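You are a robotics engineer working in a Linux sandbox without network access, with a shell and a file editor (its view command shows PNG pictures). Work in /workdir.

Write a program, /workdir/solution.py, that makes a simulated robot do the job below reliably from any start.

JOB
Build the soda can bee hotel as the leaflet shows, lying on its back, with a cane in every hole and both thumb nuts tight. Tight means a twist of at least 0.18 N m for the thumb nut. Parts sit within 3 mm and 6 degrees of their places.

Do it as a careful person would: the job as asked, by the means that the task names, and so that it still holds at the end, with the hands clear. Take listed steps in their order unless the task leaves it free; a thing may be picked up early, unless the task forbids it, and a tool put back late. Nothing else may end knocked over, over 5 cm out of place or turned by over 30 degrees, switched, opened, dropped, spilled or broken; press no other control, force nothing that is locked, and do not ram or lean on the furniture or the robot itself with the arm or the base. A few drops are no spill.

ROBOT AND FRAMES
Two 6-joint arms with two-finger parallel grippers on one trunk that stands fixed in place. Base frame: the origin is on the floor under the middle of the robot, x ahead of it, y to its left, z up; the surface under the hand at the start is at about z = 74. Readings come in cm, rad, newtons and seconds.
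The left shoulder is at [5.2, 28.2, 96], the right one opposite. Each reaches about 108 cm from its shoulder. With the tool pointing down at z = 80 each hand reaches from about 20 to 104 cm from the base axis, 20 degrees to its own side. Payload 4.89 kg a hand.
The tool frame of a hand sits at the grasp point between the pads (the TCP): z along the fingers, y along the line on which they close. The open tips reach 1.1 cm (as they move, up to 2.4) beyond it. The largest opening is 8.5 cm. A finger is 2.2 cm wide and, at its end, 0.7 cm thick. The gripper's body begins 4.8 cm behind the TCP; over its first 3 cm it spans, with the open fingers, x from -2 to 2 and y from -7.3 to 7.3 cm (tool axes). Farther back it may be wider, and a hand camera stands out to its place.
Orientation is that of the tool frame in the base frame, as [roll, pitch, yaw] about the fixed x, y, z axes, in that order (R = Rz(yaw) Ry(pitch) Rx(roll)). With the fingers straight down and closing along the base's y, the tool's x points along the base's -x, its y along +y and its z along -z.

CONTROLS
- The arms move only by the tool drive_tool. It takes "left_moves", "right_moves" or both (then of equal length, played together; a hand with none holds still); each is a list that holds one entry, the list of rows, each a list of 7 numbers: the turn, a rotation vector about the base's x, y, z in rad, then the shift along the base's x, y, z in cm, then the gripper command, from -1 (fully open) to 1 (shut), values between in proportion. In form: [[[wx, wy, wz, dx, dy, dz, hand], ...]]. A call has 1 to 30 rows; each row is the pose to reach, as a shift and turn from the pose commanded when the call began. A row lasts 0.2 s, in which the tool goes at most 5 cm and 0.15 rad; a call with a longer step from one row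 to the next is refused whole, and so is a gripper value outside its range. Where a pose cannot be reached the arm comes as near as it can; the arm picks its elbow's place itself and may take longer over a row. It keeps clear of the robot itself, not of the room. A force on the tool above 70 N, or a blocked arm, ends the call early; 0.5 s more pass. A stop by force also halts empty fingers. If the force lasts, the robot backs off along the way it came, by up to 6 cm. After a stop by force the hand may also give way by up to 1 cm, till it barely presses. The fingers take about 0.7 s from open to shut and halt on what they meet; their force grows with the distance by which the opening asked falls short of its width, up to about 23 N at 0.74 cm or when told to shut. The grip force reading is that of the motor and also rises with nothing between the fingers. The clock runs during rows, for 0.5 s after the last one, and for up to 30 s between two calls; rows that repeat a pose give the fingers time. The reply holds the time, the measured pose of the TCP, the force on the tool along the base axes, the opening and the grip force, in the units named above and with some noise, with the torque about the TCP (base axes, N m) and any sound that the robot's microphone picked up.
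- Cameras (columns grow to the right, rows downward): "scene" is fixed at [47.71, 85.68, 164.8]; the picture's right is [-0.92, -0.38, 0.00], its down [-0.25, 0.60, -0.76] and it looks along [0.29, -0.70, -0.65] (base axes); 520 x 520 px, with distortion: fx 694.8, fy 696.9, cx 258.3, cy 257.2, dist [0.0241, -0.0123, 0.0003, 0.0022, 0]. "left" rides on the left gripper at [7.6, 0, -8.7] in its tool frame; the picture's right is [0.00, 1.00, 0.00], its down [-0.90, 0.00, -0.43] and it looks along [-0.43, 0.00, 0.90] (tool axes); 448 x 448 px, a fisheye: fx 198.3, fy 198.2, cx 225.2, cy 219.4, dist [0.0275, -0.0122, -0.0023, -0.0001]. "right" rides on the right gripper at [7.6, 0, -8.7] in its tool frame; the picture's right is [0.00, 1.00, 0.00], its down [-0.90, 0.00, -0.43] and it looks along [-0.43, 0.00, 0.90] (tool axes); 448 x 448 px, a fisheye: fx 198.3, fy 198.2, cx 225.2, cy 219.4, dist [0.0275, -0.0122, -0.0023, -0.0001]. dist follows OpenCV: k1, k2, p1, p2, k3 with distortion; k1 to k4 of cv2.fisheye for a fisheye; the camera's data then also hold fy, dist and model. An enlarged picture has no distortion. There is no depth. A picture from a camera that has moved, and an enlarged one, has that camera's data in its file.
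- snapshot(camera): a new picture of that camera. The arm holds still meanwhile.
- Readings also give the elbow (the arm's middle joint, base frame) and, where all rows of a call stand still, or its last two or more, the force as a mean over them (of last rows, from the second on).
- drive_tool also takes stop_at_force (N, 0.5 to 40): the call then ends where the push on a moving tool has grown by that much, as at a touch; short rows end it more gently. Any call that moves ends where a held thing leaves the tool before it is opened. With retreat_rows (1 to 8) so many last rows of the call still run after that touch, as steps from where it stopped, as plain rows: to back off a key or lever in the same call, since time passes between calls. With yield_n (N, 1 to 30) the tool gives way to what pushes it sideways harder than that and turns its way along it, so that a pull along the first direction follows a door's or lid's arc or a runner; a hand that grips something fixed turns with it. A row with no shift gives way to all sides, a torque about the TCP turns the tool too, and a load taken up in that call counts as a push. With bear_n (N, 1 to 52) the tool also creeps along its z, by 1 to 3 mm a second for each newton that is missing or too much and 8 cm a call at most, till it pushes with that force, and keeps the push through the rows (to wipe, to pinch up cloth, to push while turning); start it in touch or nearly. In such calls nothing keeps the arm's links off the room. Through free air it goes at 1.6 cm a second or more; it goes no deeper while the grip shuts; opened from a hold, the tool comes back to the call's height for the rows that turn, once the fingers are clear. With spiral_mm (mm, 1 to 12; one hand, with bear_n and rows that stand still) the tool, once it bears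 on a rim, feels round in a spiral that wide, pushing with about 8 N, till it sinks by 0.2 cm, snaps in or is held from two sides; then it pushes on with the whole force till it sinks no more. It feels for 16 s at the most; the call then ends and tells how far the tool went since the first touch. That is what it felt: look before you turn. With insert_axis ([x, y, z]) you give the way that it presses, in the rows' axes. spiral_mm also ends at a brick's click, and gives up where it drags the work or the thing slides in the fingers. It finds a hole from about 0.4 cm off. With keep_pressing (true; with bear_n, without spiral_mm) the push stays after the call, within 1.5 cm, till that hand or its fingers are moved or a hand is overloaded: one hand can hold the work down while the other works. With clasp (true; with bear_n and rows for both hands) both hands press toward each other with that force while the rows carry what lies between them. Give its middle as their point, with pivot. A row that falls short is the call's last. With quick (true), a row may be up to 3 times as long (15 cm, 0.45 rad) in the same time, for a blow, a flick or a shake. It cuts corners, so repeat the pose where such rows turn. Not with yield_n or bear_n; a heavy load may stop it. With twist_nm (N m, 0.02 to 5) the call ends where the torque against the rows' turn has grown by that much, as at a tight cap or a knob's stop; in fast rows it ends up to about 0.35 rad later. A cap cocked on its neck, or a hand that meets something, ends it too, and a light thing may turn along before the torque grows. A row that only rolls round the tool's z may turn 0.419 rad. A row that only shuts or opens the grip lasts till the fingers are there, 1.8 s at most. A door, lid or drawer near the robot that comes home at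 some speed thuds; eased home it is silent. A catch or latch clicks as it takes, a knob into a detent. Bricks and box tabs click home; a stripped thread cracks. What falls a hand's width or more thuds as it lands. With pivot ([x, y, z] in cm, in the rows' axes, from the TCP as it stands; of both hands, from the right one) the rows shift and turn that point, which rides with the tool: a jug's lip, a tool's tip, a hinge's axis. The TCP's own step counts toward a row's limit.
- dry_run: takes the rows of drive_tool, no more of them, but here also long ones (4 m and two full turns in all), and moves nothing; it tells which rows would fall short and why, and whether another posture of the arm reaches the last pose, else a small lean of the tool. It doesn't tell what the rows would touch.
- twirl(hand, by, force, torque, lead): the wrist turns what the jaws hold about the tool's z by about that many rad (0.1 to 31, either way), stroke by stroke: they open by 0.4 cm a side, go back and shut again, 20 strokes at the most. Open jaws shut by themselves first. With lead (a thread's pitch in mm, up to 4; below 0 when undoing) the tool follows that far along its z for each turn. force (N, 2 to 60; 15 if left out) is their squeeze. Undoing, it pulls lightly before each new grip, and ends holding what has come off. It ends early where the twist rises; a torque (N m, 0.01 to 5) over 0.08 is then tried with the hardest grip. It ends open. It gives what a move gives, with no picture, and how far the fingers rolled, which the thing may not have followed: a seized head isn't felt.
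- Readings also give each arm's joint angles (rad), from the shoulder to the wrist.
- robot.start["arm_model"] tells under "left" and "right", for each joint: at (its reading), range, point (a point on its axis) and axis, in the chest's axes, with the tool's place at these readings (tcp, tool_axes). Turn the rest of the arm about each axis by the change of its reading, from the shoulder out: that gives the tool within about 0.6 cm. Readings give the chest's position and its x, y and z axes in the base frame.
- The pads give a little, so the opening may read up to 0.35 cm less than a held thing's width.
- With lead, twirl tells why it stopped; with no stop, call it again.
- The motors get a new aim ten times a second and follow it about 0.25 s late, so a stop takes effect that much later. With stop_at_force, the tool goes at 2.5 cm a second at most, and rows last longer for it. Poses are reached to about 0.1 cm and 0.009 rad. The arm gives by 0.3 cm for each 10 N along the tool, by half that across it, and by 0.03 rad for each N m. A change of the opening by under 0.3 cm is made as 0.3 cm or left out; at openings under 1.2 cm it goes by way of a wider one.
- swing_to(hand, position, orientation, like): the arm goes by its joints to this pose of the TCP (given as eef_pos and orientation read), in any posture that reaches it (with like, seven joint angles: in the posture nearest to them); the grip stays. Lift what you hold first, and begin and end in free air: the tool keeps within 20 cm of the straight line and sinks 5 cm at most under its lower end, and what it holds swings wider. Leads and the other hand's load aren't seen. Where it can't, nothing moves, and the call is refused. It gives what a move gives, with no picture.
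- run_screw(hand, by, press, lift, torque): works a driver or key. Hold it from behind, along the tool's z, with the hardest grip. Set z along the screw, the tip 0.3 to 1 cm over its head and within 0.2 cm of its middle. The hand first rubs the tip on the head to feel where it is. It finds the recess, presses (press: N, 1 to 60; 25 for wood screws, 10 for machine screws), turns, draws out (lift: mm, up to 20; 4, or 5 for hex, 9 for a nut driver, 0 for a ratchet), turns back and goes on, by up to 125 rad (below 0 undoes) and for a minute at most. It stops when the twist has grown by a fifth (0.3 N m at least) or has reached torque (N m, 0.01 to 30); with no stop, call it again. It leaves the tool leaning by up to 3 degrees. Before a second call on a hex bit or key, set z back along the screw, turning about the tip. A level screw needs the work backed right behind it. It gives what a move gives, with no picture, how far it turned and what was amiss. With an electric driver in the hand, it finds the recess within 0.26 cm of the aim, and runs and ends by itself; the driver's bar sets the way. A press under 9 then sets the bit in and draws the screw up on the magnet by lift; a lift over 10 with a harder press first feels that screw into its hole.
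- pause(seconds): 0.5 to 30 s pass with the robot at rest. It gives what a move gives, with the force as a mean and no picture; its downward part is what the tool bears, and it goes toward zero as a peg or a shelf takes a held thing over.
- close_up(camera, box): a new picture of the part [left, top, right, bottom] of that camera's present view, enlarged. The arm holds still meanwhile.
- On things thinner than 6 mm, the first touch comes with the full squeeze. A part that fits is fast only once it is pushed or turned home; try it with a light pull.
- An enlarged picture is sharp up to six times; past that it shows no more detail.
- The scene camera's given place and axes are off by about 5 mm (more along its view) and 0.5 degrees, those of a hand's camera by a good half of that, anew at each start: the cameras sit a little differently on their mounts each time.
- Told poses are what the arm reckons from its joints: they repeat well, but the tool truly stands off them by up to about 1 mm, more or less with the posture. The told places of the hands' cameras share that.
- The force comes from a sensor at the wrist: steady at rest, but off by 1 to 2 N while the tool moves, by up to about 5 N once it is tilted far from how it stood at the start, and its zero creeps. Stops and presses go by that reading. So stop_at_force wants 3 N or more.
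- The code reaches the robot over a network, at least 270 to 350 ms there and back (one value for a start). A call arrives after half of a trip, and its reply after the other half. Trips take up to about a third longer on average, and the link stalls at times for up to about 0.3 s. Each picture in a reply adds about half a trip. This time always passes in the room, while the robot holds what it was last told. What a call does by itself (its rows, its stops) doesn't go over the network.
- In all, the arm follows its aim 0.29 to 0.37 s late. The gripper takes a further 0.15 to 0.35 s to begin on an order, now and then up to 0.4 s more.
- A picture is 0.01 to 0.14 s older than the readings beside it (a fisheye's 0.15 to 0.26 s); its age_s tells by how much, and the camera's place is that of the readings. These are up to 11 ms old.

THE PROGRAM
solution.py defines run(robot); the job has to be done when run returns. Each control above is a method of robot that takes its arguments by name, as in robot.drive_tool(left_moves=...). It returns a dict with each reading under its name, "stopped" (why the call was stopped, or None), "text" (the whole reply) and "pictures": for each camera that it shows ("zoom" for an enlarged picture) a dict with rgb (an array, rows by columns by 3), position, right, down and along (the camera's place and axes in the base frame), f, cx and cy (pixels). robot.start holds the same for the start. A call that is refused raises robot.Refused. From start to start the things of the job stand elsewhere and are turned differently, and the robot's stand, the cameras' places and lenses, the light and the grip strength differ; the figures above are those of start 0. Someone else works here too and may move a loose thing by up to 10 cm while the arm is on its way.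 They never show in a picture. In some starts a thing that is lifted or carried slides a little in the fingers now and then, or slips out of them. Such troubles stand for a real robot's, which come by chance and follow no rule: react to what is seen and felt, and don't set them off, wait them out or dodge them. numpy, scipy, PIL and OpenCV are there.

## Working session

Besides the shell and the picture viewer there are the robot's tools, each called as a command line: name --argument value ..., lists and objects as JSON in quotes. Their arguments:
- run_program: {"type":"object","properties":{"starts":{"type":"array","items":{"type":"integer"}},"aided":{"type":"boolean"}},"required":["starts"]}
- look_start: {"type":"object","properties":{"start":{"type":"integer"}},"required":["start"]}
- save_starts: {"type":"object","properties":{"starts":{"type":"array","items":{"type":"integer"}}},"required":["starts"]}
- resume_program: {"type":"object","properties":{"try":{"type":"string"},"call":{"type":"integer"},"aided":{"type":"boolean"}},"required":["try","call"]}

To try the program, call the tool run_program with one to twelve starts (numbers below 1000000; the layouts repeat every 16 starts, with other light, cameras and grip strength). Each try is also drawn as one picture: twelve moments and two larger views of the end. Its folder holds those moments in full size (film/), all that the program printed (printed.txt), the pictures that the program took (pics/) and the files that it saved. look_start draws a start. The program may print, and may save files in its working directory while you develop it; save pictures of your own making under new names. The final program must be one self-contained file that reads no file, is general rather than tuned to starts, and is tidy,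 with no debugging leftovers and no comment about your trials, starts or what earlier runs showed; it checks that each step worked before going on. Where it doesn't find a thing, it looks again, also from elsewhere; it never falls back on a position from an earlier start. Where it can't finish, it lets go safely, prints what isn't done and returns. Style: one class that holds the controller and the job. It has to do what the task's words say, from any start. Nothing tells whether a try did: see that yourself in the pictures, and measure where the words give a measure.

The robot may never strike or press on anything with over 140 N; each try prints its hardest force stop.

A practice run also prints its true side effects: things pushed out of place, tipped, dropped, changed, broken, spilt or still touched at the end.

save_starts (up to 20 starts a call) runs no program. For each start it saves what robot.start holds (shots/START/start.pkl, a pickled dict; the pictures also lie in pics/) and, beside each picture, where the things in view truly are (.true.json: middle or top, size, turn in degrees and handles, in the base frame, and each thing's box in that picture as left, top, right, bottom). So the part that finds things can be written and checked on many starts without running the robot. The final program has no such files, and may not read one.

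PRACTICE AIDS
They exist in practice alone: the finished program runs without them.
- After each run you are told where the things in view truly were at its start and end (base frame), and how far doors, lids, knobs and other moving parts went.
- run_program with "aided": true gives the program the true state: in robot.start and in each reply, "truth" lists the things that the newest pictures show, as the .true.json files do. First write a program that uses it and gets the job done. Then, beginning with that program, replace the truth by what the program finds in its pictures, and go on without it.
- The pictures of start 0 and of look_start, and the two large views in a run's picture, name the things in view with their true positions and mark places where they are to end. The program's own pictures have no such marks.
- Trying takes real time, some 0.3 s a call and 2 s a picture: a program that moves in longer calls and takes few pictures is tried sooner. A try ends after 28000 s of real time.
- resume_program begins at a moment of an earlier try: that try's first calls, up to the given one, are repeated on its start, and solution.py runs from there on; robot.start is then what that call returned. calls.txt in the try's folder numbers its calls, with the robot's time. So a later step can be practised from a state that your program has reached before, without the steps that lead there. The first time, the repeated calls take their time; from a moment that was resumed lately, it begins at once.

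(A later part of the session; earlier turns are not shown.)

```bash
cd /workdir && cat src/2_arm.py && cat src/3_eyes.py
```

```text
class BeeHotelBuilder:
    """The controller of both arms, their cameras and the job itself."""

    def __init__(self, robot):
        self.robot = robot
        self.reading = dict(robot.start)
        self.arms = {hand: self.measure_arm(hand) for hand in HANDS}
        self.grip = dict.fromkeys(HANDS, -1.0)
        self.lens, self.mount = {}, {}
        self.camera_fix = {hand: np.eye(4) for hand in HANDS}
        self.things, self.board = [], None
        self.bench, self.clutter, self.steps = None, np.zeros((0, 3)), []

    # ---------------------------------------------------------------- arms

    def measure_arm(self, hand):
        """The arm's base and the link lengths that bound its reach."""
        arm = self.robot.start["arm_model"][hand]
        point, axis = np.array(arm["point"]), np.array(arm["axis"])
        wrist = point[6] + axis[6] * ((point[5] - point[6]) @ axis[6])
        span = sum(norm(np.cross(point[b] - point[a], axis[1])) for a, b in ((1, 3), (3, 4)))
        return SimpleNamespace(base=point[0] + self.reading["chest position"], span=span,
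                               offset=(wrist - point[0]) @ axis[1], link=norm(wrist - point[5]),
                               tool=norm(wrist - arm["tcp"]))

    def posture(self, hand, pose):
        """For tool poses: the reach to spare, the arm's heading and the last joint's roll."""
        arm = self.arms[hand]
        wrist = pose[..., :3, 3] - arm.tool * pose[..., :3, 2] - arm.base
        heading = np.arctan2(wrist[..., 1], wrist[..., 0]) - np.arcsin(
            np.clip(arm.offset / norm(wrist[..., :2], axis=-1), -1, 1))
        across = np.stack([-np.sin(heading), np.cos(heading), 0 * heading], -1)
        link = np.cross(pose[..., :3, 2], across)
        link /= norm(link, axis=-1, keepdims=True)
        spare = arm.span - norm(wrist - arm.offset * across - arm.link * link, axis=-1)
        roll = np.arctan2(-(pose[..., :3, 1] * link).sum(-1), -(pose[..., :3, 0] * link).sum(-1))
        return spare, heading, roll

    def call(self, name, **arguments):
        reply = getattr(self.robot, name)(**arguments)
        self.reading.update(reply)
        return reply

    def tool(self, hand):
        return frame(self.reading[hand + "_eef_pos"],
                     Rotation.from_euler("xyz", self.reading[hand + "_orientation"]).as_matrix())

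    def gap(self, hand):
        return self.reading[hand + "_finger_gap"]

    def drive(self, hand, rows, **options):
        """Plays rows of turn and shift; tells why they were stopped, if they were."""
        rows = [[*map(float, row), self.grip[hand]] for row in rows]
        return self.call("drive_tool", **{hand + "_moves": [rows]}, **options)["stopped"]

    def set_grip(self, gap, hand):
        self.grip[hand] = float(np.clip(1 - gap / 4.25, -1, 1))

    def jaws(self, hand, gap):
        self.set_grip(gap, hand)
        self.drive(hand, [np.zeros(6)])

    def between(self, hand, start, end, pace):
        """Poses from start to end, eased at both, that keep the last joint within its range."""
        tilts, yaws = [], []
        for pose in (start, end):
            axis = np.cross([0, 0, -1], pose[:3, 2])
            tilts.append(axis * np.arctan2(norm(axis), -pose[2, 2]) / max(norm(axis), 1e-9))
            yaws.append(yaw_of(rot(-tilts[-1]) @ pose[:3, :3] @ DOWN))
        _, heading, roll = self.posture(hand, np.array([start, end]))
        expected = (heading + roll)[1] - (heading + roll)[0]
        turn, tilt, shift = expected + wrap(yaws[1] - yaws[0] - expected), tilts[1] - tilts[0], (end - start)[:3, 3]
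        needed = max(norm(shift) / pace, (abs(turn) + norm(tilt)) / 0.14)
        speeds = np.array([0.4])
        while speeds.sum() < needed:
            count = np.arange(1, len(speeds) + 2)
            speeds = np.minimum(1, 0.4 * np.minimum(count, count[::-1]))
        return [frame(start[:3, 3] + share * shift,
                      rot(tilts[0] + share * tilt) @ rot([0, 0, yaws[0] + share * turn]) @ DOWN)
                for share in np.cumsum(speeds) / speeds.sum()]

    def move(self, hand, *waypoints, pace=3.5, **options):
        """Goes through the waypoints at pace cm a row; tells why it was stopped, if it was."""
        base, poses = self.tool(hand), []
        for start, end in zip((base,) + waypoints, waypoints):
            poses += self.between(hand, start, end, pace)
        poses.append(poses[-1])
        while poses:
            rows, last = [], base
            while poses and len(rows) < 30 and norm(rotvec(last[:3, :3] @ base[:3, :3].T)) < 2.9:
                last = poses.pop(0)
                rows.append(np.r_[rotvec(last[:3, :3] @ base[:3, :3].T), (last - base)[:3, 3]])
            stopped = self.drive(hand, rows, **options)
            if stopped:
                return stopped
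            base = last
        return None

    def wrist(self, hand):
        """How far the last joint has turned from its middle, clockwise as seen from behind the hand."""
        return -self.posture(hand, self.tool(hand))[2]

    def roll(self, hand, angle, rate=0.4, rise=0.0, **options):
        """Turns the hand about its own axis, anticlockwise as seen from behind it."""
        count = int(np.clip(np.ceil(abs(angle) / rate), 1, 28))
        axis = -self.tool(hand)[:3, 2]
        shares = np.minimum(1, np.arange(0 if rise else 1, count + 2) / count)
        return self.drive(hand, [np.r_[axis * angle * share, 0, 0, rise] for share in shares], **options)

    def load(self, hand):
        return next((thing for thing in self.things if thing.parent == hand), None)

    def dip(self, hand, pose):
        """How far the hand and its load reach below the travelling height in a pose."""
        points, load = np.vstack([finger_tips(8.5), HAND_CORNERS]), self.load(hand)
        if load:
            points = np.vstack([points, carry(load.local, MODELS[load.kind].points)])
        return max(0, TRAVEL - carry(pose, points)[:, 2].min())

    def aloft(self, hand, pose):
        """The pose raised to travelling height, and leant as far as the reach asks."""
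        across = np.cross(pose[:3, 3] - self.arms[hand].base, [0, 0, 1])
        for lean in np.arange(0, 0.8, 0.05):
            raised = frame(pose[:3, 3], rot(across / norm(across) * lean) @ pose[:3, :3])
            raised[2, 3] += self.dip(hand, raised)
            if self.posture(hand, raised)[0] > 1.0:
                break
        return raised

    def travel(self, hand, goal):
        """Flies to the goal with the other hand out of the way."""
        self.park(HANDS[hand == HANDS[0]])
        self.fly(hand, goal)

    def fly(self, hand, goal):
        """Goes up, across and down to the goal."""
        route, ends = [self.tool(hand)], [self.aloft(hand, self.tool(hand)), self.aloft(hand, goal)]
        sag = max(self.dip(hand, pose) for pose in self.between(hand, *ends, 3.5))
        for pose in flat(z=max(0, sag - 0.5)) @ ends:
            if not np.allclose(pose, route[-1], atol=0.02) and not np.allclose(pose, goal, atol=0.02):
                route.append(pose)
        self.move(hand, *route[1:], goal)

    def park(self, hand):
        home = hand_pose(self.arms[hand].base + (46, 0, 10))
        if norm((self.tool(hand) - home)[:3, 3]) > 1:
            self.fly(hand, home)

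    # ---------------------------------------------------------------- things

    def add(self, kind, local, parent=None):
        """A thing whose pose is given in its parent's frame: another thing's, a hand's or the base's."""
        thing = SimpleNamespace(kind=kind, local=local, parent=parent, number=len(self.things))
        self.things.append(thing)
        return thing

    def pose(self, thing, tools=None):
        if thing.parent is None:
            return thing.local
        if thing.parent in HANDS:
            return (tools or {}).get(thing.parent, self.tool(thing.parent)) @ thing.local
        return self.pose(thing.parent, tools) @ thing.local

    def children(self, thing):
        return [other for other in self.things if other.parent is thing]

    def family(self, thing):
        """The thing and what it holds, each with its pose in the thing's frame."""
        return [(thing, np.eye(4))] + [(child, child.local) for child in self.children(thing)]

    def points(self, things):
        return np.vstack([np.zeros((0, 3))] + [carry(self.pose(thing), MODELS[thing.kind].points) for thing in things])

    # ---------------------------------------------------------------- pictures

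    @staticmethod
    def told_camera(picture):
        axes = np.array([picture["right"], picture["down"], picture["along"]]).T
        return frame(picture["position"], Rotation.from_matrix(axes).as_matrix())

    def learn_cameras(self):
        self.call("pause", seconds=0.5)
        for hand in HANDS:
            self.lens[hand] = self.robot.snapshot(camera=hand)["pictures"][hand]
            self.mount[hand] = inv(self.tool(hand)) @ self.told_camera(self.lens[hand])

    def camera(self, picture):
        return picture.told @ self.camera_fix[picture.hand]

    def shoot(self, hand, points, border=1.0):
        """A close-up from the hand's camera that holds the points with a border around them."""
        seen = carry(inv(self.tool(hand) @ self.mount[hand] @ self.camera_fix[hand]), points)
        depth = seen[:, 2:].clip(3)
        low = ((seen[:, :2] - border) / depth).min(0).clip(-1.1, 0.9)
        high = ((seen[:, :2] + border) / depth).max(0).clip(-0.9, 1.1)
        half = max((high - low).max() / 2, 0.17)
        lens = self.lens[hand]
        matrix = np.array([[lens["f"], 0, lens["cx"]], [0, lens["fy"], lens["cy"]], [0, 0, 1]])
        corners = cv2.fisheye.distortPoints(((low + high) / 2 + oblong(half, half))[None], matrix,
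                                            np.array(lens["dist"], float))[0]
        box = np.clip(np.round(np.sort(corners, 0)[1:3].ravel()), 0, len(lens["rgb"]) - 1)
        zoom = self.robot.close_up(camera=hand, box=[int(value) for value in box])["pictures"]["zoom"]
        told = self.told_camera(zoom)
        return SimpleNamespace(hand=hand, told=told, tool=told @ inv(self.mount[hand]), gap=self.gap(hand),
                               f=zoom["f"], centre=np.array([zoom["cx"], zoom["cy"]]), colours=None, ridges=None,
                               image=cv2.GaussianBlur(zoom["rgb"].astype(np.float32), (0, 0), 0.9))

    @staticmethod
    def pixels(picture, seen):
        return seen[..., :2] / seen[..., 2:].clip(0.5) * picture.f + picture.centre

    @staticmethod
    def sample(image, pixels):
        pixels = pixels.astype(np.float32)
        return cv2.remap(image, pixels[..., 0], pixels[..., 1], cv2.INTER_LINEAR)

    @staticmethod
    def colour_maps(picture):
        """How much each pixel is of each colour, judged against the grey of the table."""
        if picture.colours is None:
            red, green, blue = np.moveaxis(picture.image + 8, -1, 0)
            redder, bluer = np.log(red / green), np.log(blue / green)
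            table = (abs(redder - 0.03) < 0.12) & (abs(bluer + 0.05) < 0.14) & (green > 90)
            if not table.any():
                table = green > 0
            redder, bluer = redder - np.median(redder[table]), bluer - np.median(bluer[table])
            light = green / np.median(green[table])
            colour = ramp(np.hypot(redder, bluer), 0.12, 0.22)
            is_red = ramp(redder, 0.36, 0.48)
            picture.colours = {
                "colour": colour, "grey": 1 - colour, "red": is_red, "teal": ramp(-redder, 0.18, 0.32),
                "warm": ramp(-bluer, 0.12, 0.22) * (1 - is_red),
                "yellow": ramp(-bluer - 1.4 * abs(redder), 0.1, 0.25),
                "dark": ramp(-light, -0.6, -0.45) * ramp(bluer, -0.2, -0.1) * ramp(redder, -0.4, -0.3)}
        return picture.colours

    @staticmethod
    def ridge_maps(picture):
        """Edge strength across eight directions, saturating a little above the picture's grain."""
        if picture.ridges is None:
            down, right = np.gradient(picture.image, axis=(0, 1))
            picture.grain = 2.5 * np.median(np.sqrt((down ** 2 + right ** 2).sum(2) / 2)) + 1.0
            angles = np.arange(8, dtype=np.float32) * np.float32(np.pi / 8)
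            strength = np.array([norm(np.cos(a) * right + np.sin(a) * down, axis=2) for a in angles]) ** 2
            strength /= strength + np.float32(2 * picture.grain) ** 2
            picture.ridges = strength - 0.5 * np.roll(strength, 4, 0)
        return picture.ridges

    # ---------------------------------------------------------------- measuring

    def visible_edges(self, thing, picture, whole):
        """The edge samples of a thing, in its own frame, that the picture can show."""
        tools = {picture.hand: picture.tool}
        pose, camera = self.pose(thing, tools), self.camera(picture)
        edges = []
        for member, local in self.family(thing)[:None if whole else 1]:
            shape, eye = MODELS[member.kind], (inv(pose @ local) @ camera)[:3, 3]
            samples = np.vstack([shape.edges] + [flanks(rod, eye) for rod in shape.rods])
            edges.append(np.c_[carry(local, samples[:, :3]), samples[:, 3:] @ local[:3, :3].T])
        edges = np.vstack(edges)
        points = carry(pose, edges[:, :3])
        pixels = self.pixels(picture, carry(inv(camera), points))
        inside = ((pixels > 4) & (pixels < np.array(picture.image.shape[1::-1]) - 5)).all(1)
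        solids = [carry_solids(self.pose(other, tools), MODELS[other.kind].solids) for other in self.things]
        solids.append(carry_solids(picture.tool, gripper_solids(picture.gap)[:-1]))
        return edges[inside][~hidden(points[inside], camera[:3, 3], np.vstack(solids))]

    def linearise(self, picture, pivot, edges):
        """For edges given in the pivot's frame: their pixels and normals, and how far a twist of the
        pivot or of the camera moves them along those normals."""
        view = inv(self.camera(picture)) @ pivot
        seen = carry(view, edges[:, :3])
        pixels = self.pixels(picture, seen)
        tangent = self.pixels(picture, carry(view, edges[:, :3] + 0.01 * edges[:, 3:])) - pixels
        normal = np.c_[-tangent[:, 1], tangent[:, 0]] / norm(tangent, axis=1).clip(1e-9)[:, None]
        pull = np.c_[normal, -(normal * seen[:, :2]).sum(1) / seen[:, 2]] * picture.f / seen[:, 2:]
        local = pull @ view[:3, :3]
        return pixels, normal, np.c_[local, np.cross(edges[:, :3], local), -pull, -np.cross(seen, pull)]

    def nearest_edges(self, picture, pixels, normal, window):
        """How far along each normal the picture has an edge, and how far that can be trusted."""
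        self.ridge_maps(picture)
        steps = np.arange(-window - 1, window + 1.01, 0.5)
        line = pixels[:, None] + steps[:, None] * normal[:, None]
        beside = 1.5 * np.c_[-normal[:, 1], normal[:, 0]][:, None]
        profile = sum(self.sample(picture.image, line + k * beside) for k in (-1, 0, 1)) / 3
        slope = norm(profile[:, 2:] - profile[:, :-2], axis=2)
        before, middle, after, steps = slope[:, :-2], slope[:, 1:-1], slope[:, 2:], steps[2:-2]
        merit = ((middle > before) & (middle >= after)) * np.sqrt(middle) * np.exp(-(steps / window) ** 2)
        best = np.arange(len(merit)), merit.argmax(1)
        bend = np.minimum(before[best] - 2 * middle[best] + after[best], -1e-6)
        offset = steps[best[1]] + np.clip(0.25 * (before[best] - after[best]) / bend, -0.25, 0.25)
        return offset, (merit[best] > 0) * ramp(middle[best] / picture.grain, 0.7, 2.5)

    def fit(self, thing, pictures, spread, whole=True, camera_spread=np.zeros(6)):
        """Moves a thing until its edges lie on those in the pictures; gives the share that do.

        spread tells how far off it may be, as a twist about its middle in the base's axes, or about
        the pads in the tool's axes for a held thing. With camera_spread the camera's mounting is
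        corrected as well, beginning with what each picture says by itself.
        """
        hand = pictures[0].hand
        start = self.pose(thing, {hand: pictures[0].tool})
        parent, fix = start @ inv(thing.local), self.camera_fix[hand]
        pivot = frame(carry(start, MODELS[thing.kind].middle))
        if thing.parent in HANDS:
            pivot = parent @ flat(z=HANDLING[thing.kind].inset)
        inner, spread, change = inv(pivot) @ start, np.r_[spread, camera_spread] + 1e-6, np.zeros(12)

        def place():
            thing.local = inv(parent) @ pivot @ twist(change[:6]) @ inner
            self.camera_fix[hand] = fix @ twist(change[6:])
            return pivot @ twist(change[:6])

        def look():
            found = [(picture, self.visible_edges(thing, picture, whole)) for picture in pictures]
            return [(picture, np.c_[carry(inner, edges[:, :3]), edges[:, 3:] @ inner[:3, :3].T])
                    for picture, edges in found if len(edges) >= 12]

        windows = (40, 7, 5, 4, 3, 2, 2) if np.any(camera_spread) else (4, 3, 2, 2)
        views = look()
        if views and not np.any(camera_spread):
            change[:6] = self.sweep(views, pivot, 2.5 * spread[:6])
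        for window in windows:
            now = place()
            views = look() if window in (7, 4, 3) else views
            if not views:
                return 0.0
            rows, offsets, trust = [], [], []
            for picture, edges in views:
                pixels, normal, jacobian = self.linearise(picture, now, edges)
                coarse = max(1.0, np.median(norm(jacobian[:, 6:8], axis=1)) / 45)
                offset, weight = self.nearest_edges(picture, pixels, normal, window * coarse)
                if window == 40:
                    offset = jacobian[:, :6] @ self.sweep([(picture, edges)], now, 2.5 * spread[:6] + spread[6:])
                rows, offsets, trust = rows + [jacobian / coarse], offsets + [offset / coarse], trust + [weight]
            weights = np.concatenate([weight * min(2, 150 / len(weight)) for weight in trust])
            jacobian, offset, step = np.vstack(rows), np.concatenate(offsets), np.zeros(12)
            for _ in range(4):
                weight = weights / (1 + ((offset - jacobian @ step) / (window / 4)) ** 2)
                step = np.linalg.solve(jacobian.T @ (jacobian * weight[:, None]) + np.diag(spread ** -2),
                                       jacobian.T @ (weight * offset) - change / spread ** 2)
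            change += step
        place()
        return float(np.mean((abs(offset - jacobian @ step) < 1.3) * np.minimum(1, 2 * np.concatenate(trust))))

    def sweep(self, views, pivot, reach):
        """The twist within reach that lays the most edges on the pictures', from ever finer grids."""
        views = [(picture, edges[::1 + len(edges) * len(views) // 500]) for picture, edges in views]
        lines = [self.linearise(picture, pivot, edges) for picture, edges in views]
        jacobian = np.vstack([line[2][:, :6] for line in lines])
        _, gains, axes = np.linalg.svd(jacobian * reach / np.sqrt(len(jacobian)), full_matrices=False)
        best, spans = np.zeros(6), gains
        for _ in range(6):
            if spans.max() < 1.5:
                break
            step = next(step for step in np.geomspace(0.8, 2 * spans.max(), 50)
                        if np.prod(2 * np.round(spans / step) + 1) <= 2500)
            counts = np.round(spans / step)
            grid = np.stack(np.meshgrid(*[np.arange(-n, n + 1) * step for n in counts]), -1).reshape(-1, 6)
            twists = best + (grid / gains.clip(1e-9)) @ axes * reach
            score = 0
            for (picture, edges), (_, normal, _) in zip(views, lines):
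                maps = np.array([cv2.GaussianBlur(one, (0, 0), 0.7 * step) for one in self.ridge_maps(picture)])
                seen = carry(inv(self.camera(picture)) @ pivot @ twist(twists), edges[:, :3])
                at = np.round(self.pixels(picture, seen)).astype(int).clip(0, np.array(maps.shape[:0:-1]) - 1)
                direction = np.round(np.arctan2(normal[:, 1], normal[:, 0]) * 8 / np.pi).astype(int) % 8
                score = score + maps[direction, at[..., 1], at[..., 0]].sum(1)
            best = twists[np.argmax(score * (1 - 0.04 * ((twists / reach) ** 2).sum(1)))]
            spans = np.minimum(spans, 1.2 * step)
        return best

    def refit(self, thing, pictures, spread, whole=True, needed=SEEN):
        """Fits a thing, and leaves it where it was unless the pictures show it."""
        before = thing.local
        if self.fit(thing, pictures, spread, whole) >= needed:
            return True
        thing.local = before
        return False

    # ---------------------------------------------------------------- searching

    CELL, CORNER, CELLS = 0.4, np.array([44.0, -58.0]), (180, 260)

    def cell_places(self, z=0.0):
        x, y = np.meshgrid(*[np.arange(count) * self.CELL for count in self.CELLS], indexing="ij")
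        return np.stack([x + self.CORNER[0], y + self.CORNER[1], np.full(x.shape, TABLE + z)], -1)

    def look_up(self, pictures, colour, places):
        """How much of a colour each picture shows at a grid of places, and which of them it sees."""
        maps, valid = [], []
        for picture in pictures:
            if not hasattr(picture, "clear"):
                rows, columns = np.mgrid[:picture.image.shape[0]:4, :picture.image.shape[1]:4] + 1.5
                rays = np.c_[(np.c_[columns.ravel(), rows.ravel()] - picture.centre) / picture.f, np.ones(rows.size)]
                camera = inv(picture.tool) @ self.camera(picture)
                covered = hidden(carry(camera, 30 * rays), camera[:3, 3], gripper_solids(picture.gap)[:-1])
                picture.clear = cv2.resize(cv2.erode(np.float32(~covered).reshape(rows.shape), np.ones((3, 3))),
                                           picture.image.shape[1::-1])
            pixels = self.pixels(picture, carry(inv(self.camera(picture)), places))
            maps.append(self.sample(self.colour_maps(picture)[colour], pixels))
            valid.append(self.sample(picture.clear, pixels) > 0.99)
        return np.array(maps), np.array(valid)

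    def candidates(self, thing, pictures, count):
        """The likeliest poses of a thing that rests on the table, judged by its colours."""
        groups = {}
        for member, local in self.family(thing):
            for colour, points in MODELS[member.kind].colours.items():
                groups.setdefault((member.kind, colour), []).append(carry(local, points))
        groups[None, "grey"] = [MODELS[thing.kind].around]
        layers, pad = {}, 40
        turns = MODELS[thing.kind].turns
        yaws = np.arange(0, 2 * np.pi / turns, np.pi / 36) if turns <= 2 else np.zeros(1)
        scores = np.ones((len(yaws),) + self.CELLS, np.float32)
        for (_, colour), points in groups.items():
            points = np.vstack(points)
            levels = np.round(points[:, 2] * 2) / 2
            for level in set(levels) - {level for name, level in layers if name == colour}:
                maps, valid = self.look_up(pictures, colour, self.cell_places(level))
                layers[colour, level] = np.pad(np.float32(((maps * valid).sum(0) + 0.03) / (valid.sum(0) + 0.1)), pad)
            for score, yaw in zip(scores, yaws):
                cells = np.round(carry(flat(yaw=yaw), points)[:, :2] / self.CELL).astype(int) + pad
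                score *= sum(layers[colour, level][i:i + self.CELLS[0], j:j + self.CELLS[1]]
                             for (i, j), level in zip(cells, levels)) / len(points)
        places, found = self.cell_places(), []
        scores[:, self.taken(places, thing)] = 0
        for _ in range(count):
            k, i, j = np.unravel_index(scores.argmax(), scores.shape)
            found.append((scores[k, i, j] ** (1 / len(groups)), flat(*places[i, j], yaws[k])))
            near = norm(places - places[i, j], axis=-1) < 2.5
            scores[(abs(wrap(yaws - yaws[k])) < 0.5)[:, None, None] & near] = 0
        return found

    def taken(self, places, thing):
        """Which places on the table lie under something other than this thing."""
        feet = [carry_solids(other.local, MODELS[other.kind].solids[0]) for other in self.things
                if other is not thing and other.parent is None]
        return outside(places * (1, 1, 0) + (0, 0, TABLE + 0.7), feet + [prism(oblong(1, 1), 0, 1)]) < 0

    def search(self, thing, pictures):
        """Looks for a thing all over the table; tells whether it was found."""
        best, before, shape = (0.0, thing.local), thing.local, MODELS[thing.kind]
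        for likeness, thing.local in self.candidates(thing, pictures, 6):
            if likeness > 0.4:
                for slack in (0.7, 0.3):
                    share = self.fit(thing, pictures, (slack, slack, 0.03, 0, 0, 0.08 * slack * (shape.turns <= 2)))
                free = not self.taken(carry(thing.local, shape.middle), thing)
                if free and share > 0.45 and share * likeness > best[0]:
                    best = share * likeness, thing.local
        thing.local = best[1]
        return best[1] is not before

    def mark_strays(self, part, picture):
        """Maps where a picture shows a part's colour that no other thing accounts for."""
        tint = MODELS[part.kind].tint
        stray = self.colour_maps(picture)[tint].copy()
        for thing in self.things:
            if thing is not part and MODELS[thing.kind].tint == tint:
                pixels = self.pixels(picture, carry(inv(self.camera(picture)), self.points([thing])))
                hull = cv2.convexHull(np.int32(pixels))
                cv2.polylines(cv2.fillConvexPoly(stray, hull, 0), [hull], True, 0, 4)
        picture.colours["stray"] = cv2.GaussianBlur(stray, (0, 0), 1.5)

    def beyond_bench(self, points):
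        """How far points lie outside the stretch of table that the parts spanned at the start."""
        return (points[..., :2] @ self.bench[:, :2].T + self.bench[:, 2]).max(-1)

    def nearness(self, points):
        return 1 / (1 + (self.beyond_bench(points).clip(0) / 12) ** 2)

    def overlap(self, pictures, points):
        """For bodies given by their points: how much stray colour their images cover, less what else they do."""
        total = 0
        for picture in pictures:
            pixels = self.pixels(picture, carry(inv(self.camera(picture)), points))
            offsets = pixels - pixels.mean(1, keepdims=True)
            area = np.sqrt(abs(np.linalg.det(np.swapaxes(offsets, 1, 2) @ offsets)))
            total += area * self.sample((picture.colours["stray"] - 0.35) * picture.clear, pixels).mean(1)
        return total * ramp(points[..., 2].min(1), TABLE - 1, TABLE) * self.nearness(points.mean(1))

    def guesses(self, part, pictures, count=3):
        """Poses at any tilt in which a part best explains the stray colour, bred from random ones."""
        for picture in pictures:
            self.mark_strays(part, picture)
        shape, chance, found = MODELS[part.kind], np.random.default_rng(0), []
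        body = chance.uniform(shape.points.min(0), shape.points.max(0), (600, 3))
        body = body[outside(body, shape.solids) < 0][:100] - shape.middle
        scatter = np.r_[0.3 + 0.1 * np.ptp(body, axis=0), 0.3, 0.3, 0.3]
        places = np.vstack([self.cell_places(z)[::2, ::2] for z in np.arange(0.7, 14, 0.9)])
        maps, valid = self.look_up(pictures, "stray", places)
        weights = (((maps * valid).sum(0) / (valid.sum(0) + 1)) ** 5 * self.nearness(places)).ravel() + 1e-9
        places = places.reshape(-1, 3)
        for _ in range(count):
            poses = frame(chance.choice(places, 6000, p=weights / weights.sum()),
                          Rotation.from_quat(chance.normal(size=(6000, 4))).as_matrix())
            for step in np.geomspace(1, 0.06, 14):
                best = poses[np.argsort(-self.overlap(pictures, carry(poses, body)))[:60]]
                poses = np.vstack([best, best.repeat(20, 0) @ twist(step * scatter * chance.normal(size=(1200, 6)))])
            found.append(best[0] @ frame(-shape.middle))
            weights[norm(places - best[0, :3, 3], axis=1) < shape.radius + 2] = 1e-9
        return found

    def circle_over(self, hand, thing, stations):
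        """Close-ups of a thing from above, one for each roll of the hand and height over the travelling height."""
        base = self.arms[hand].base[:2]
        way = carry(self.pose(thing), MODELS[thing.kind].middle)[:2] - base
        place, pictures = base + way * min(1, 83 / norm(way)), []
        heading = self.posture(hand, hand_pose((*place, TRAVEL)))[1]
        for roll, height in stations:
            self.travel(hand, hand_pose((*place, TRAVEL + height), heading + roll))
            pictures.append(self.shoot(hand, self.points([thing]), 1.5))
        return pictures

    def survey(self, again=0):
        """Pictures of the whole table from four places, which differ with each new attempt."""
        pictures = []
        for hand, side in zip(HANDS, (-1, 1)):
            if self.load(hand):
                continue
            self.set_grip(8.5, hand)
            for x, y in ((66, 25), (73, 4)):
                place = np.array([x + 4 * np.sin(2.0 * again), side * (y + 4 * np.sin(1.3 * again)), TABLE + 34])
                self.travel(hand, hand_pose(place, 0.0, 0.15))
                for shift in (-13, 13):
                    middle = np.array([79, place[1] + shift, TABLE])
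                    pictures.append(self.shoot(hand, middle + np.c_[oblong(25, 15), np.full(4, 3)], 0))
        return pictures
```

```bash
cd /workdir && cat src/4_job.py
```

```text
    # ---------------------------------------------------------------- finding the parts

    def locate(self, things, pictures=None):
        """Searches the table for these things, from other places again while one is missing."""
        missing = list(things)
        for again in range(3):
            pictures = self.survey(again) if again or not pictures else pictures
            for thing in missing:
                thing.local = NOWHERE
            missing = [thing for thing in missing if not self.search(thing, pictures)]
            if not missing:
                return pictures
        raise RuntimeError("cannot find the " + missing[0].kind)

    def calibrate(self, hand):
        """Finds how the hand's camera truly sits, from pictures of the back board at several rolls."""
        pictures = self.circle_over(hand, self.board, ((-2.4, 8), (-1.2, 4), (0, 8), (1.2, 4), (2.4, 8)))
        fix = self.camera_fix[hand]
        self.level(self.board)
        self.fit(self.board, pictures[2:3], (0.8, 0.8, 0, 0, 0, 0.04))
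        for slack in (1, 0.3):
            share = self.fit(self.board, pictures, (0.3, 0.3, 0, 0, 0, 0.02),
                             camera_spread=slack * np.repeat([0.3, 0.006], 3))
        if share < SEEN:
            self.camera_fix[hand] = fix
        return share >= SEEN

    def find_parts(self):
        self.learn_cameras()
        self.board = self.add("back board", flat())
        pictures = self.locate([self.board])
        for hand in HANDS:
            for _ in range(3):
                if self.calibrate(hand):
                    break
                pictures = self.locate([self.board])
        rack, holder, *loose = [self.add(kind, flat()) for kind in (
            "roof rack", "cane holder", "face plate", "can sleeve", "thumb nut", "thumb nut")]
        for y in (-2.5, 2.5):
            self.add("roof board", flat(0, y, 0.5), rack)
        for x, y in HOLDER_HOLES:
            self.add("cane", flat(x, y, 0.5), holder)
        self.locate([rack, holder] + loose, pictures)
        self.map_bench(pictures)

    def map_bench(self, pictures):
        """Notes the stretch of table that the parts span, the leaflet's side of it and dark things nearby."""
        points = self.points(self.things)[:, :2]
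        hull, clutter = ConvexHull(points), []
        self.bench = hull.equations
        for start, end in zip(points[hull.vertices], points[np.roll(hull.vertices, -1)]):
            out = np.array([end[1] - start[1], start[0] - end[0]]) / norm(end - start)
            if out[0] > 0.5:
                clutter += [(*(at + out * (2.5 + 0.42 * z)), TABLE + z) for z in range(2, 28, 2)
                            for at in np.linspace(start, end, 1 + int(norm(end - start) / 2))]
        for z in (4, 6, 7.5):
            dark, valid = self.look_up(pictures, "dark", self.cell_places(z))
            solid = np.uint8((valid.sum(0) >= 2) & ((dark * valid).sum(0) > 0.8 * valid.sum(0)))
            solid = cv2.morphologyEx(solid, cv2.MORPH_OPEN, np.ones((2, 2)))[::2, ::2] > 0
            for low in (z, z - 3):
                clutter += list(self.cell_places(low)[::2, ::2][solid])
        self.clutter = np.reshape(clutter, (-1, 3))

    @staticmethod
    def level(thing):
        """Takes a thing that seems nearly upright to be exactly so, and a tilted round one to have its y level.
        Tells whether it stands on the table."""
        shape, axis = MODELS[thing.kind], thing.local[:3, 2]
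        middle, upright = carry(thing.local, shape.middle), tilt_of(thing.local) * shape.radius < 0.35
        if upright:
            thing.local = flat(*middle, yaw_of(thing.local)) @ frame(-shape.middle)
        elif shape.turns > 2:
            axes = rot([0, 0, np.arctan2(axis[1], axis[0])]) @ rot([0, tilt_of(thing.local), 0])
            thing.local = frame(middle, axes) @ frame(-shape.middle)
        standing = upright and abs(thing.local[2, 3] - TABLE) < 0.35
        if standing:
            thing.local[2, 3] = TABLE
        return standing

    def spot(self, hand, thing, slack=0.4, spread=(0.1, 0.1, 0.03), needed=SEEN):
        """Measures a thing anew from where the hand is, and first whatever it stands on."""
        root = self.root(thing)
        pictures = [self.shoot(hand, self.points([root, thing]))]
        if thing is not root:
            pictures.append(self.shoot(hand, self.points([thing])))
        turn = 0.08 * slack * (MODELS[root.kind].turns <= 2)
        freedom = (0.03, 0, 0, turn) if self.level(root) else (0.06, 0.012, 0.012, 0.08 * slack)
        seen = self.refit(root, pictures, (slack, slack, *freedom), root is not self.board)
        if seen and thing is not root:
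            turn = 0.01 * (MODELS[thing.kind].turns <= 2)
            seen = self.refit(thing, pictures, (*spread, 0.015, 0.015, turn), False, needed)
        return seen

    def inspect(self, part):
        """Measures a loose part in every direction from three sides; tells whether it is there."""
        hand = min(HANDS, key=lambda hand: norm(self.arms[hand].base - part.local[:3, 3]))
        pictures, fits = self.circle_over(hand, part, ((-2.0, 5), (0, 3), (2.0, 5))), []
        for part.local in (part.local, part.local @ MODELS[part.kind].twin):
            for slack in (1, 0.3):
                share = self.fit(part, pictures, slack * np.repeat([0.15, 0.15 / MODELS[part.kind].radius], 3))
            fits.append((share, part.local))
        share, part.local = max(fits, key=lambda fit: fit[0] + 0.02 * fit[1][2, 2])
        self.level(part)
        return share >= HANDLING[part.kind].sure

    # ---------------------------------------------------------------- planning

    def obstacles(self, but):
        return np.vstack([self.clutter, self.points(
            thing for thing in self.things if thing is not but and thing.parent not in HANDS)])

    def reach_cost(self, hand, poses):
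        spare, _, roll = self.posture(hand, poses)
        spare = np.minimum(spare, self.posture(hand, flat(z=3) @ poses)[0])
        return (0.1 * np.maximum(0, 6 - spare) ** 2 + 30 * (spare < 0.5)
                + 0.15 * roll ** 2 + 30 * (abs(roll) > ROLL_LIMIT))

    @staticmethod
    def crowding_cost(poses, gap, obstacles):
        middle = poses[..., :3, 3].reshape(-1, 3).mean(0)
        near = obstacles[(norm((obstacles - middle)[:, :2], axis=1) < 22) & (obstacles[:, 2] > middle[2] - 5)]
        room, solids = carry(poses, HAND_CORNERS)[..., 2].min(-1) - TABLE, gripper_solids(gap)
        possible = (room > 0.3) & (carry(poses, finger_tips(gap))[..., 2].min(-1) > TABLE - 0.1) & (
            tilt_of(poses, -1) < 1.3)
        room[possible] = np.minimum(room[possible], [outside(carry(inv(pose), near), solids).min(initial=9)
                                                     for pose in poses[possible]])
        return np.where(possible, 2 * np.maximum(0, 1.2 - room) ** 2 + 8 * ramp(-room, -0.3, 0.2), 99)

    def plan(self, part, seat):
        """The best free hand and grasp to bring a part to a seat, and which way up the part is taken to be."""
        way, pose, plans = HANDLING[part.kind], self.pose(part), []
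        obstacles, fallen = self.obstacles(None if part is self.board else part), 0.3 < tilt_of(pose) < np.pi - 0.3
        grasps = way.all_grasps if fallen else way.grasps
        leans, release = -np.arcsin(grasps[..., 2, 0]), release_height(way, grasps)
        places = seat @ grasps
        place_cost = leans ** 2 - 0.5 * leans + 0.3 * release
        if part is not self.board:
            place_cost += self.crowding_cost(frame(release[..., None] * (0, 0, 1)) @ places, way.width + 1.0, obstacles)
        for flip in (np.eye(4), MODELS[part.kind].flip)[:1 + way.flips]:
            picks = pose @ flip @ grasps
            pick_cost = tilt_of(picks, -1) ** 2 + np.max([self.crowding_cost(flat(z=z) @ picks, way.opening, obstacles)
                                                         for z in (0, 3, 6)[:1 + 2 * fallen]], 0)
            for hand in (hand for hand in HANDS if not self.load(hand)):
                costs = ((pick_cost + self.reach_cost(hand, picks))[:, :, None]
                         + (place_cost + self.reach_cost(hand, places))[:, None, :])
                if part is self.board:
                    costs = costs + 99 * (1 - np.eye(4))
                best = np.unravel_index(costs.argmin(), costs.shape)
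                plans.append(SimpleNamespace(cost=costs.min(), hand=hand, flip=flip, grasp=grasps[best[:2]]))
        return min(plans, key=lambda plan: plan.cost)

    def best_turn(self, hand, step, release):
        """How to turn the held part about its own axis, so that the hand has reach and room at the seat."""
        way, turns = HANDLING[step.kind], spins(HANDLING[step.kind].grasps.shape[1])
        places = flat(z=release) @ self.pose(step.on) @ step.seat @ turns @ inv(step.part.local)
        return turns[np.argmin(self.reach_cost(hand, places)
                               + self.crowding_cost(places, way.width + 1.0, self.obstacles(step.part)))]

    def strain(self, step, board_poses):
        """How far a step's seat would lie beyond the easy reach of the hands that can bring its part."""
        reach = HANDLING[step.kind].reach
        seat = carry(board_poses, (inv(self.board.local) @ self.pose(step.on) @ step.seat)[:3, 3])
        hands = [step.part.parent] if step.part.parent in HANDS else HANDS
        bases = np.array([self.arms[hand].base for hand in hands])
        fetch = norm((bases - self.pose(step.part)[:3, 3])[:, :2], axis=1)
        return np.min([norm((seat - base)[..., :2], axis=-1) for base in bases[fetch <= max(reach, fetch.min())]],
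                      0) - reach

    def board_goal(self, steps):
        """Where to slide the back board so that the steps are in reach, by a clear way over the bench."""
        centre = self.board.local @ flat(y=4)
        shifts = np.stack(np.meshgrid(np.arange(-16, 5.0), np.arange(-14, 15.0), np.arange(-0.6, 0.61, 0.15)),
                          -1).reshape(-1, 3)

        def slid(shift):
            turned = rot(shift * (0, 0, 1)) @ centre[:3, :3]
            return frame(centre[:3, 3] + shift * (1, 1, 0), turned) @ flat(y=-4)

        goals = slid(shifts)
        costs = 0.05 * norm(shifts * (1, 1, 14), axis=1)
        for step in steps:
            costs += (1 if step is steps[0] else 0.05) * np.maximum(0, self.strain(step, goals) + 1.5) ** 2
        others = np.vstack([self.clutter[self.clutter[:, 2] < TABLE + 5], self.points(
            thing for thing in self.things if self.root(thing) is not self.board)]) * (1, 1, 0)
        body, rim = [prism(PENTAGON, -1e3, 1e3)], np.c_[PENTAGON, np.zeros(5)]

        def room(pose):
            return min(outside(carry(inv(pose), others), body).min(), 2.2 - self.beyond_bench(carry(pose, rim)).max())

        least = min(1.0, room(self.board.local) - 0.1)
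        for k in np.argsort(costs):
            if all(room(slid(shifts[k] * share)) >= least for share in np.arange(1, 0, -0.125)):
                return goals[k]

    @staticmethod
    def root(thing):
        while thing.parent is not None and thing.parent not in HANDS:
            thing = thing.parent
        return thing

    # ---------------------------------------------------------------- handling

    def take(self, part, plan):
        """Closes a hand on a part, looking at it from above and again between the open fingers."""
        hand, way = plan.hand, HANDLING[part.kind]
        if plan.cost > 90:
            raise RuntimeError(f"the {part.kind} lies where the fingers cannot take it")
        part.local = part.local @ plan.flip
        goal = self.pose(part) @ plan.grasp
        self.set_grip(way.opening, hand)
        self.travel(hand, self.aloft(hand, flat(z=4) @ goal))
        if not self.spot(hand, part):
            raise RuntimeError(f"the {part.kind} is not where it was")
        goal = self.pose(part) @ plan.grasp
        up = np.cross(goal[:3, 1], np.cross([0, 0, 1], goal[:3, 1]))
        up /= norm(up)
        above = frame(up * max(1.0, ((self.points([part]) - goal[:3, 3]) @ up).max() + 3.2)) @ goal
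        if self.move(hand, above, pace=0.5, stop_at_force=8) or not self.spot(hand, part, 0.15):
            raise RuntimeError(f"the {part.kind} is not where it was")
        goal = self.pose(part) @ plan.grasp
        if self.move(hand, goal, pace=0.4, stop_at_force=6):
            if norm((self.tool(hand) - goal)[:3, 3]) > 0.5:
                raise RuntimeError(f"the way to the {part.kind} is blocked")
            self.rise(hand, 0.15)
        self.jaws(hand, way.closed)
        if not self.holds(hand, part):
            raise RuntimeError(f"the fingers missed the {part.kind}")

    def holds(self, hand, part):
        return abs(self.gap(hand) - HANDLING[part.kind].width) < 0.4 and self.reading[hand + "_finger_force"] > 4

    def attach(self, thing, parent):
        pose = self.pose(thing)
        thing.parent, thing.local = parent, np.eye(4)
        thing.local = inv(self.pose(thing)) @ pose

    def pick_up(self, step):
        part = step.part
        plan = self.plan(part, self.pose(step.on) @ step.seat)
        self.take(part, plan)
        step.source = SimpleNamespace(parent=part.parent, local=part.local, tool=self.tool(plan.hand))
        off = inv(self.tool(plan.hand)) @ self.pose(part) @ plan.grasp
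        part.gripped = twist(np.r_[off[:3, 3], rotvec(off[:3, :3])] * (1, 0, 1, 0, 1, 0)) @ inv(plan.grasp)
        part.parent, part.local = plan.hand, part.gripped
        self.rise(plan.hand, 3.2)
        self.check_load(plan.hand)

    def check_load(self, hand, pictures=None):
        """Makes sure that the part is still held, measures how it sits in the fingers and notes it if it has slid."""
        part, fits = self.load(hand), []
        if not self.holds(hand, part):
            raise RuntimeError(f"the {part.kind} has slipped out")
        pictures = pictures or [self.shoot(hand, self.points([part]))]
        spin = 0.006 * (MODELS[part.kind].turns <= 2)
        for across, along, swing in ((0.05, 0.04, 0.025), (0.3, 0.5, 0.12)):
            part.local = part.gripped
            fits.append((self.fit(part, pictures, (across, 0.04, along, 0.008, swing, spin), False), part.local))
        if fits[1][0] > max(SEEN, fits[0][0] + 0.08):
            part.gripped = fits[1][1]
        part.local = fits[0][1] if fits[0][0] > max(SEEN, fits[1][0] - 0.08) else part.gripped

    def rise(self, hand, height):
        self.move(hand, flat(z=height) @ self.tool(hand), pace=1.2)

    def slide_board(self, goal):
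        """Draws the back board over the table by its ridge post."""
        plan = self.plan(self.board, goal)
        self.take(self.board, plan)
        hold = inv(self.board.local) @ self.tool(plan.hand)
        self.move(plan.hand, flat(z=0.05) @ goal @ hold, pace=0.35, stop_at_force=12)
        self.board.local = self.tool(plan.hand) @ inv(hold)
        self.jaws(plan.hand, HANDLING["back board"].opening)
< truncated 15 characters >se(plan.hand, 5.5)
        if not self.spot(plan.hand, self.board):
            raise RuntimeError("the back board is not where it was drawn to")

    def make_room(self, steps):
        if self.strain(steps[0], self.board.local) > 0:
            goal = self.board_goal(steps)
            if self.strain(steps[0], goal) < self.strain(steps[0], self.board.local) - 0.7:
                self.slide_board(goal)

    def sight(self, hand, step):
        """Measures the seat and the held part in the same pictures."""
        part, seat = self.load(hand), self.pose(step.on) @ step.seat
        near = carry(flat(z=HANDLING[part.kind].entry) @ seat, MODELS[part.kind].points * (1, 1, 0))
        pictures = [self.shoot(hand, self.points([self.board])),
                    self.shoot(hand, np.vstack([self.points([part]), near]))]
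        self.check_load(hand, pictures)
        self.level(self.board)
        if not self.refit(self.board, pictures, (0.25, 0.25, 0.03, 0, 0, 0.02), False):
            raise RuntimeError("the back board is not where it was")
        if step.on is not self.board:
            self.refit(step.on, pictures, (0.04, 0.04, 0.01, 0, 0, 0.005), False)

    def over_seat(self, hand, step, height, lean=np.eye(4), rigid=False):
        """The tool's pose with the held part this high over its seat. The arm cannot make very small
        turns, so these are left out, and with rigid all of them: then the part is centred at the rim."""
        now, anchor = self.pose(step.part), (0, 0, max(0, HANDLING[step.kind].entry - height))
        place = flat(z=height) @ self.pose(step.on) @ step.seat @ lean @ step.turn
        off = rotvec(place[:3, :3] @ now[:3, :3].T)
        if rigid or (norm(off[:2]) < 0.012 and abs(off[2]) < (0.006 if MODELS[step.kind].turns <= 2 else 0.05)):
            return frame(carry(place, anchor) - carry(now, anchor)) @ self.tool(hand)
        return place @ inv(step.part.local)

    def height_over_seat(self, step):
        return (self.pose(step.part) - self.pose(step.on) @ step.seat)[2, 3]

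    def ease_roof(self, hand, step):
        """Presses lightly while the roof board's low corner slides into the slot and on to its end, then rights
        the board against that end. Tells how far the hand sank."""
        along, across, to_eave, _ = stage = ROOF_START
        seat, tool = flat(z=HANDLING[step.kind].entry) @ self.board.local @ step.seat, self.tool(hand)
        grip = inv(seat @ roof_lean(step.side, *stage)) @ tool
        for times, stages in (((0, 8, 11, 27), [(along, across, to_eave, 0.12)] * 2 + [(along, 0, 0.15, 0.04)]),
                              ((0, 16, 23, 26), [(0, 0, 0.35, 0.03)] * 2 + [(0, 0, 0.2, 0)])):
            path = np.transpose([np.interp(range(31), times, column) for column in np.transpose([stage] + stages)])
            poses = [seat @ roof_lean(step.side, *at) @ grip for at in path]
            self.drive(hand, [np.r_[rotvec(pose[:3, :3] @ poses[0][:3, :3].T), (pose - poses[0])[:3, 3]]
                              for pose in poses[1:]], bear_n=5, insert_axis=[0, 0, -1])
            stage = stages[-1]
        return (tool - self.tool(hand))[2, 3]

    def set_in(self, hand, step):
        """Lines the held part up over its seat and lowers it under a force guard."""
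        way, roof = HANDLING[step.kind], step.kind == "roof board"
        release = release_height(way, inv(step.part.local))
        step.turn = self.best_turn(hand, step, release)
        lean = roof_lean(step.side, *ROOF_START) if roof else np.eye(4)
        aside = flat(0.55 * step.side * roof) @ lean
        self.travel(hand, self.aloft(hand, self.over_seat(hand, step, way.hover, aside)))
        self.sight(hand, step)
        if roof:
            self.move(hand, self.over_seat(hand, step, RIDGE_Z + 0.5 - FLOOR_Z, aside))
            self.sight(hand, step)
        if self.move(hand, self.over_seat(hand, step, way.hover + 0.2, aside), pace=0.5, stop_at_force=5):
            raise RuntimeError(f"the way to the {step.kind}'s seat is blocked")
        for attempt in range(6):
            aim = flat(*0.05 * bool(attempt) * np.array([np.cos(2.4 * attempt), np.sin(2.4 * attempt)])) @ lean
            self.sight(hand, step)
            for tries in range(4):
                goal = self.over_seat(hand, step, way.hover, aim, tries > 1)
                if np.allclose(goal[:2], self.tool(hand)[:2], 0, [1e-4, 1e-4, 1e-4, way.play]):
                    break
                self.move(hand, flat(z=0.4) @ goal, goal, pace=1.0)
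                if tries == 0:
                    self.sight(hand, step)
            entered = self.over_seat(hand, step, way.entry - 0.7, aim, True)
            stopped = self.move(hand, entered, pace=0.12, stop_at_force=4)
            sunk = self.ease_roof(hand, step) if roof else 0.0
            if not roof and not stopped:
                self.move(hand, self.over_seat(hand, step, release or -0.2, aim, True), pace=0.3, stop_at_force=5)
            self.check_load(hand)
            if self.height_over_seat(step) < release + way.short or sunk > 1.1:
                return
            self.move(hand, flat(z=way.hover + 0.4 - self.height_over_seat(step)) @ self.tool(hand), pace=0.5)
        raise RuntimeError(f"the {step.kind} does not go in")

    def spin(self, hand, angle):
        """Turns a loose nut by an angle, then opens, winds back by a full stroke and grips it again."""
        way, axis = HANDLING["thumb nut"], self.tool(hand)[:3, 2]
        ahead = np.linspace(0, angle, 1 + int(np.ceil(angle / 0.415)))
        back = np.linspace(angle, angle - STROKE, 14)
        sink = THREAD_PITCH * angle / (2 * np.pi)
        turns = [(turn, way.closed) for turn in ahead] + [(turn, way.width + 1.1) for turn in back]
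        turns.append((back[-1], way.closed))
        self.call("drive_tool", **{hand + "_moves": [[[*map(float, axis * turn), 0, 0, -sink, 1 - gap / 4.25]
                                                      for turn, gap in turns]]})

    def tighten(self, hand, push, seated):
        """One stroke on a nut, bearing down so that the board stays put. Gives the highest torque felt
        and whether the pads slid down to the plate, where they would feign a torque."""
        idle, top = self.reading[hand + "_moment"][2], self.tool(hand)[2, 3]
        press, torques = dict(bear_n=push, keep_pressing=True), [0.0]
        for _ in range(14):
            if seated:
                self.roll(hand, -0.15 if torques[-1] < 0.1 else -0.07, **press)
            else:
                seated = self.roll(hand, self.wrist(hand) - 2.2, 0.2, twist_nm=0.08, **press)
            if top - self.tool(hand)[2, 3] > 0.8:
                return max(torques), True
            torques.append(self.reading[hand + "_moment"][2] - idle)
            seated = seated or torques[-1] > 0.06
            stalled = len(torques) > 4 and max(torques[-3:]) < max(torques[:-3]) + 0.02
            if not seated or stalled or torques[-1] >= NUT_TORQUE or self.wrist(hand) > ROLL_LIMIT:
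                break
        return max(torques), False

    def spin_down(self, hand):
        """Spins a nut that has just been set on its stud most of the way down."""
        for angle in [float(np.clip(STROKE / 2 - self.wrist(hand), 0.1, STROKE))] + [STROKE] * 5:
            self.spin(hand, angle)

    def screw(self, hand, step):
        """Takes a nut on its stud anew for each stroke until it is tight."""
        nut, way, stud = step.part, HANDLING[step.kind], step.seat[:2, 3]
        push, highest, enough = self.reading[hand + "_finger_force"] / 3, 0.0, NUT_TORQUE
        self.jaws(hand, way.width + 1.2)
        for _ in range(12):
            self.roll(hand, self.wrist(hand) + 2.8, rise=0.8)
            nut.local = flat(*stud, nut.local[2, 3])
            if not self.spot(hand, nut, 0.3, (0.03, 0.03, 0.25)):
                raise RuntimeError("the thumb nut is not on its stud")
            height = max(NUT_Z + 0.1, nut.local[2, 3] - 0.1) + 0.2 + way.grasps[0, 0, 2, 3]
            self.move(hand, frame(carry(self.board.local, (*stud, height)) - self.tool(hand)[:3, 3]) @ self.tool(hand))
            self.jaws(hand, way.closed)
            torque, slid = self.tighten(hand, push, highest > 0.12)
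            self.set_grip(way.width + 1.2, hand)
            self.drive(hand, [(0, 0, 0, 0, 0, 0.5)] * 4)
            highest, push = max(highest, torque), push * (0.7 if slid else 1.2 if torque > 0.12 else 1)
            if highest >= enough:
                print(f"thumb nut tightened to {highest:.2f} N m")
                return
            enough = max(0.21, enough - 0.03 * (highest > 0.12))
        raise RuntimeError("the thumb nut does not tighten")

    def misfit(self, step, high=0.35):
        """How far a part is from its seat, as a share of what can be told apart from being in it."""
        off = inv(self.pose(step.on) @ step.seat) @ self.pose(step.part)
        shift = carry(off, MODELS[step.kind].middle) - MODELS[step.kind].middle
        return max(norm(shift[:2]) / 0.45, -shift[2] / 0.35, shift[2] / high, tilt_of(off) / 0.1)

    def fit_part(self, step):
        """Does whatever a step still needs, and looks whether its part then sits as it should."""
        part, nut = step.part, step.kind == "thumb nut"
        if part.parent is not step.on:
            if part.parent not in HANDS:
                self.pick_up(step)
            hand = part.parent
            self.set_in(hand, step)
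            self.attach(part, step.on)
            if nut:
                self.spin_down(hand)
                part.local = flat(z=0.1) @ step.seat
        else:
            plan = self.plan(part, self.pose(part))
            hand = plan.hand
            self.take(part, plan)
        if nut:
            self.screw(hand, step)
        else:
            self.jaws(hand, HANDLING[step.kind].width + 1.0)
        self.rise(hand, 4)
        part.local = step.seat.copy()
        if not self.spot(hand, part, 0.15, (0.06, 0.06, 0.15), HANDLING[step.kind].sure) or self.misfit(step) > 1:
            raise RuntimeError(f"the {step.kind} is not in its seat")

    def back_off(self):
        """Lifts the hands that are down among the parts, opening those that are not carrying one."""
        for hand in HANDS:
            if self.tool(hand)[2, 3] < TRAVEL + 4:
                if not self.load(hand):
                    self.jaws(hand, min(8.5, self.gap(hand) + 1.0))
                self.rise(hand, 4)

    def find_again(self, step, pictures):
        """Looks for a step's part in its seat, where it came from and wherever it may have got to."""
        part, shape, options = step.part, MODELS[step.kind], []
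        upright = [self.pose(step.on) @ step.seat, self.pose(step.source)]
        if shape.around is not None and self.search(part, pictures):
            upright.append(part.local)
        for slack, bonus, poses in ((0.1, 0.1, upright), (0.3, 0.0, self.guesses(part, pictures))):
            for part.local in poses:
                share = self.fit(part, pictures, np.repeat([slack, slack / shape.radius], 3))
                if share > 0.45:
                    options.append((share * self.nearness(part.local[:3, 3]) + bonus, part.local))
        for _, part.local in sorted(options, key=lambda option: -option[0])[:3]:
            if self.inspect(part):
                if self.misfit(step, 1.0 if part.kind == "thumb nut" else 0.35) <= 1:
                    self.attach(part, step.on)
                return True
        part.local = NOWHERE
        return False

    def recover(self, step):
        """After a mishap: frees the hands and finds out where things are now."""
        part = step.part
        carried = part.parent in HANDS and self.holds(part.parent, part)
        if not carried:
            part.parent, part.local = None, NOWHERE
        self.back_off()
        for again in range(3):
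            pictures = self.survey(again)
            for thing in [self.board] if carried else self.things:
                spread = (0.3, 0.3, 0.03, 0, 0, 0.02 * (MODELS[thing.kind].turns <= 2))
                if thing.parent is None and thing is not part and not self.refit(thing, pictures, spread):
                    self.search(thing, pictures)
            if carried or self.find_again(step, pictures):
                return
        raise RuntimeError(f"cannot find the {part.kind}")

    # ---------------------------------------------------------------- the job

    def list_steps(self):
        """The leaflet's steps in order, each a part and its seat on the board or on the face plate."""
        def parts(kind):
            return [thing for thing in self.things if thing.kind == kind]

        def add(kind, seats, on=self.board):
            for part, seat in zip(parts(kind), seats):
                self.steps.append(SimpleNamespace(kind=kind, part=part, seat=seat, on=on, side=np.sign(seat[0, 3]),
                                                  source=SimpleNamespace(**vars(part)), done=False))

        add("can sleeve", [flat(z=FLOOR_Z)])
        add("face plate", [flat(z=PLATE_Z)])
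        add("thumb nut", [flat(side * STUD_X, 0, NUT_Z) for side in (-1, 1)])
        add("cane", [flat(x, y, CAN_FLOOR_Z - PLATE_Z) for x, y in HOLES], parts("face plate")[0])
        add("roof board", [flat(*slope_point(side, 7.31, 1.08), FLOOR_Z, -side * np.pi / 4) for side in (-1, 1)])

    def do_step(self, step):
        """Works at a step until it is done, finding out how things stand after each mishap."""
        for attempt in range(6):
            try:
                if attempt:
                    self.recover(step)
                self.make_room([other for other in self.steps if not other.done])
                self.fit_part(step)
                step.done = True
                return
            except (RuntimeError, self.robot.Refused) as mishap:
                print(mishap)
        raise RuntimeError(f"the {step.kind} could not be fitted")

    def let_go(self):
        """Puts a part that is still held back where it was taken from, and takes the hands away."""
        for step in self.steps:
            hand = step.part.parent
            if hand in HANDS:
                self.travel(hand, self.aloft(hand, step.source.tool))
                self.move(hand, step.source.tool, pace=0.4, stop_at_force=5)
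                step.part.parent, step.part.local = None, NOWHERE
        self.back_off()
        for hand in HANDS:
            self.park(hand)

    def build(self):
        try:
            self.find_parts()
            self.list_steps()
            for step in self.steps:
                self.do_step(step)
            print("the bee hotel is built")
        except (RuntimeError, self.robot.Refused) as mishap:
            left = ", ".join(step.kind for step in self.steps if not step.done)
            print(f"{mishap}; not done: {left or 'the whole job'}")
        self.let_go()


def run(robot):
    BeeHotelBuilder(robot).build()
```

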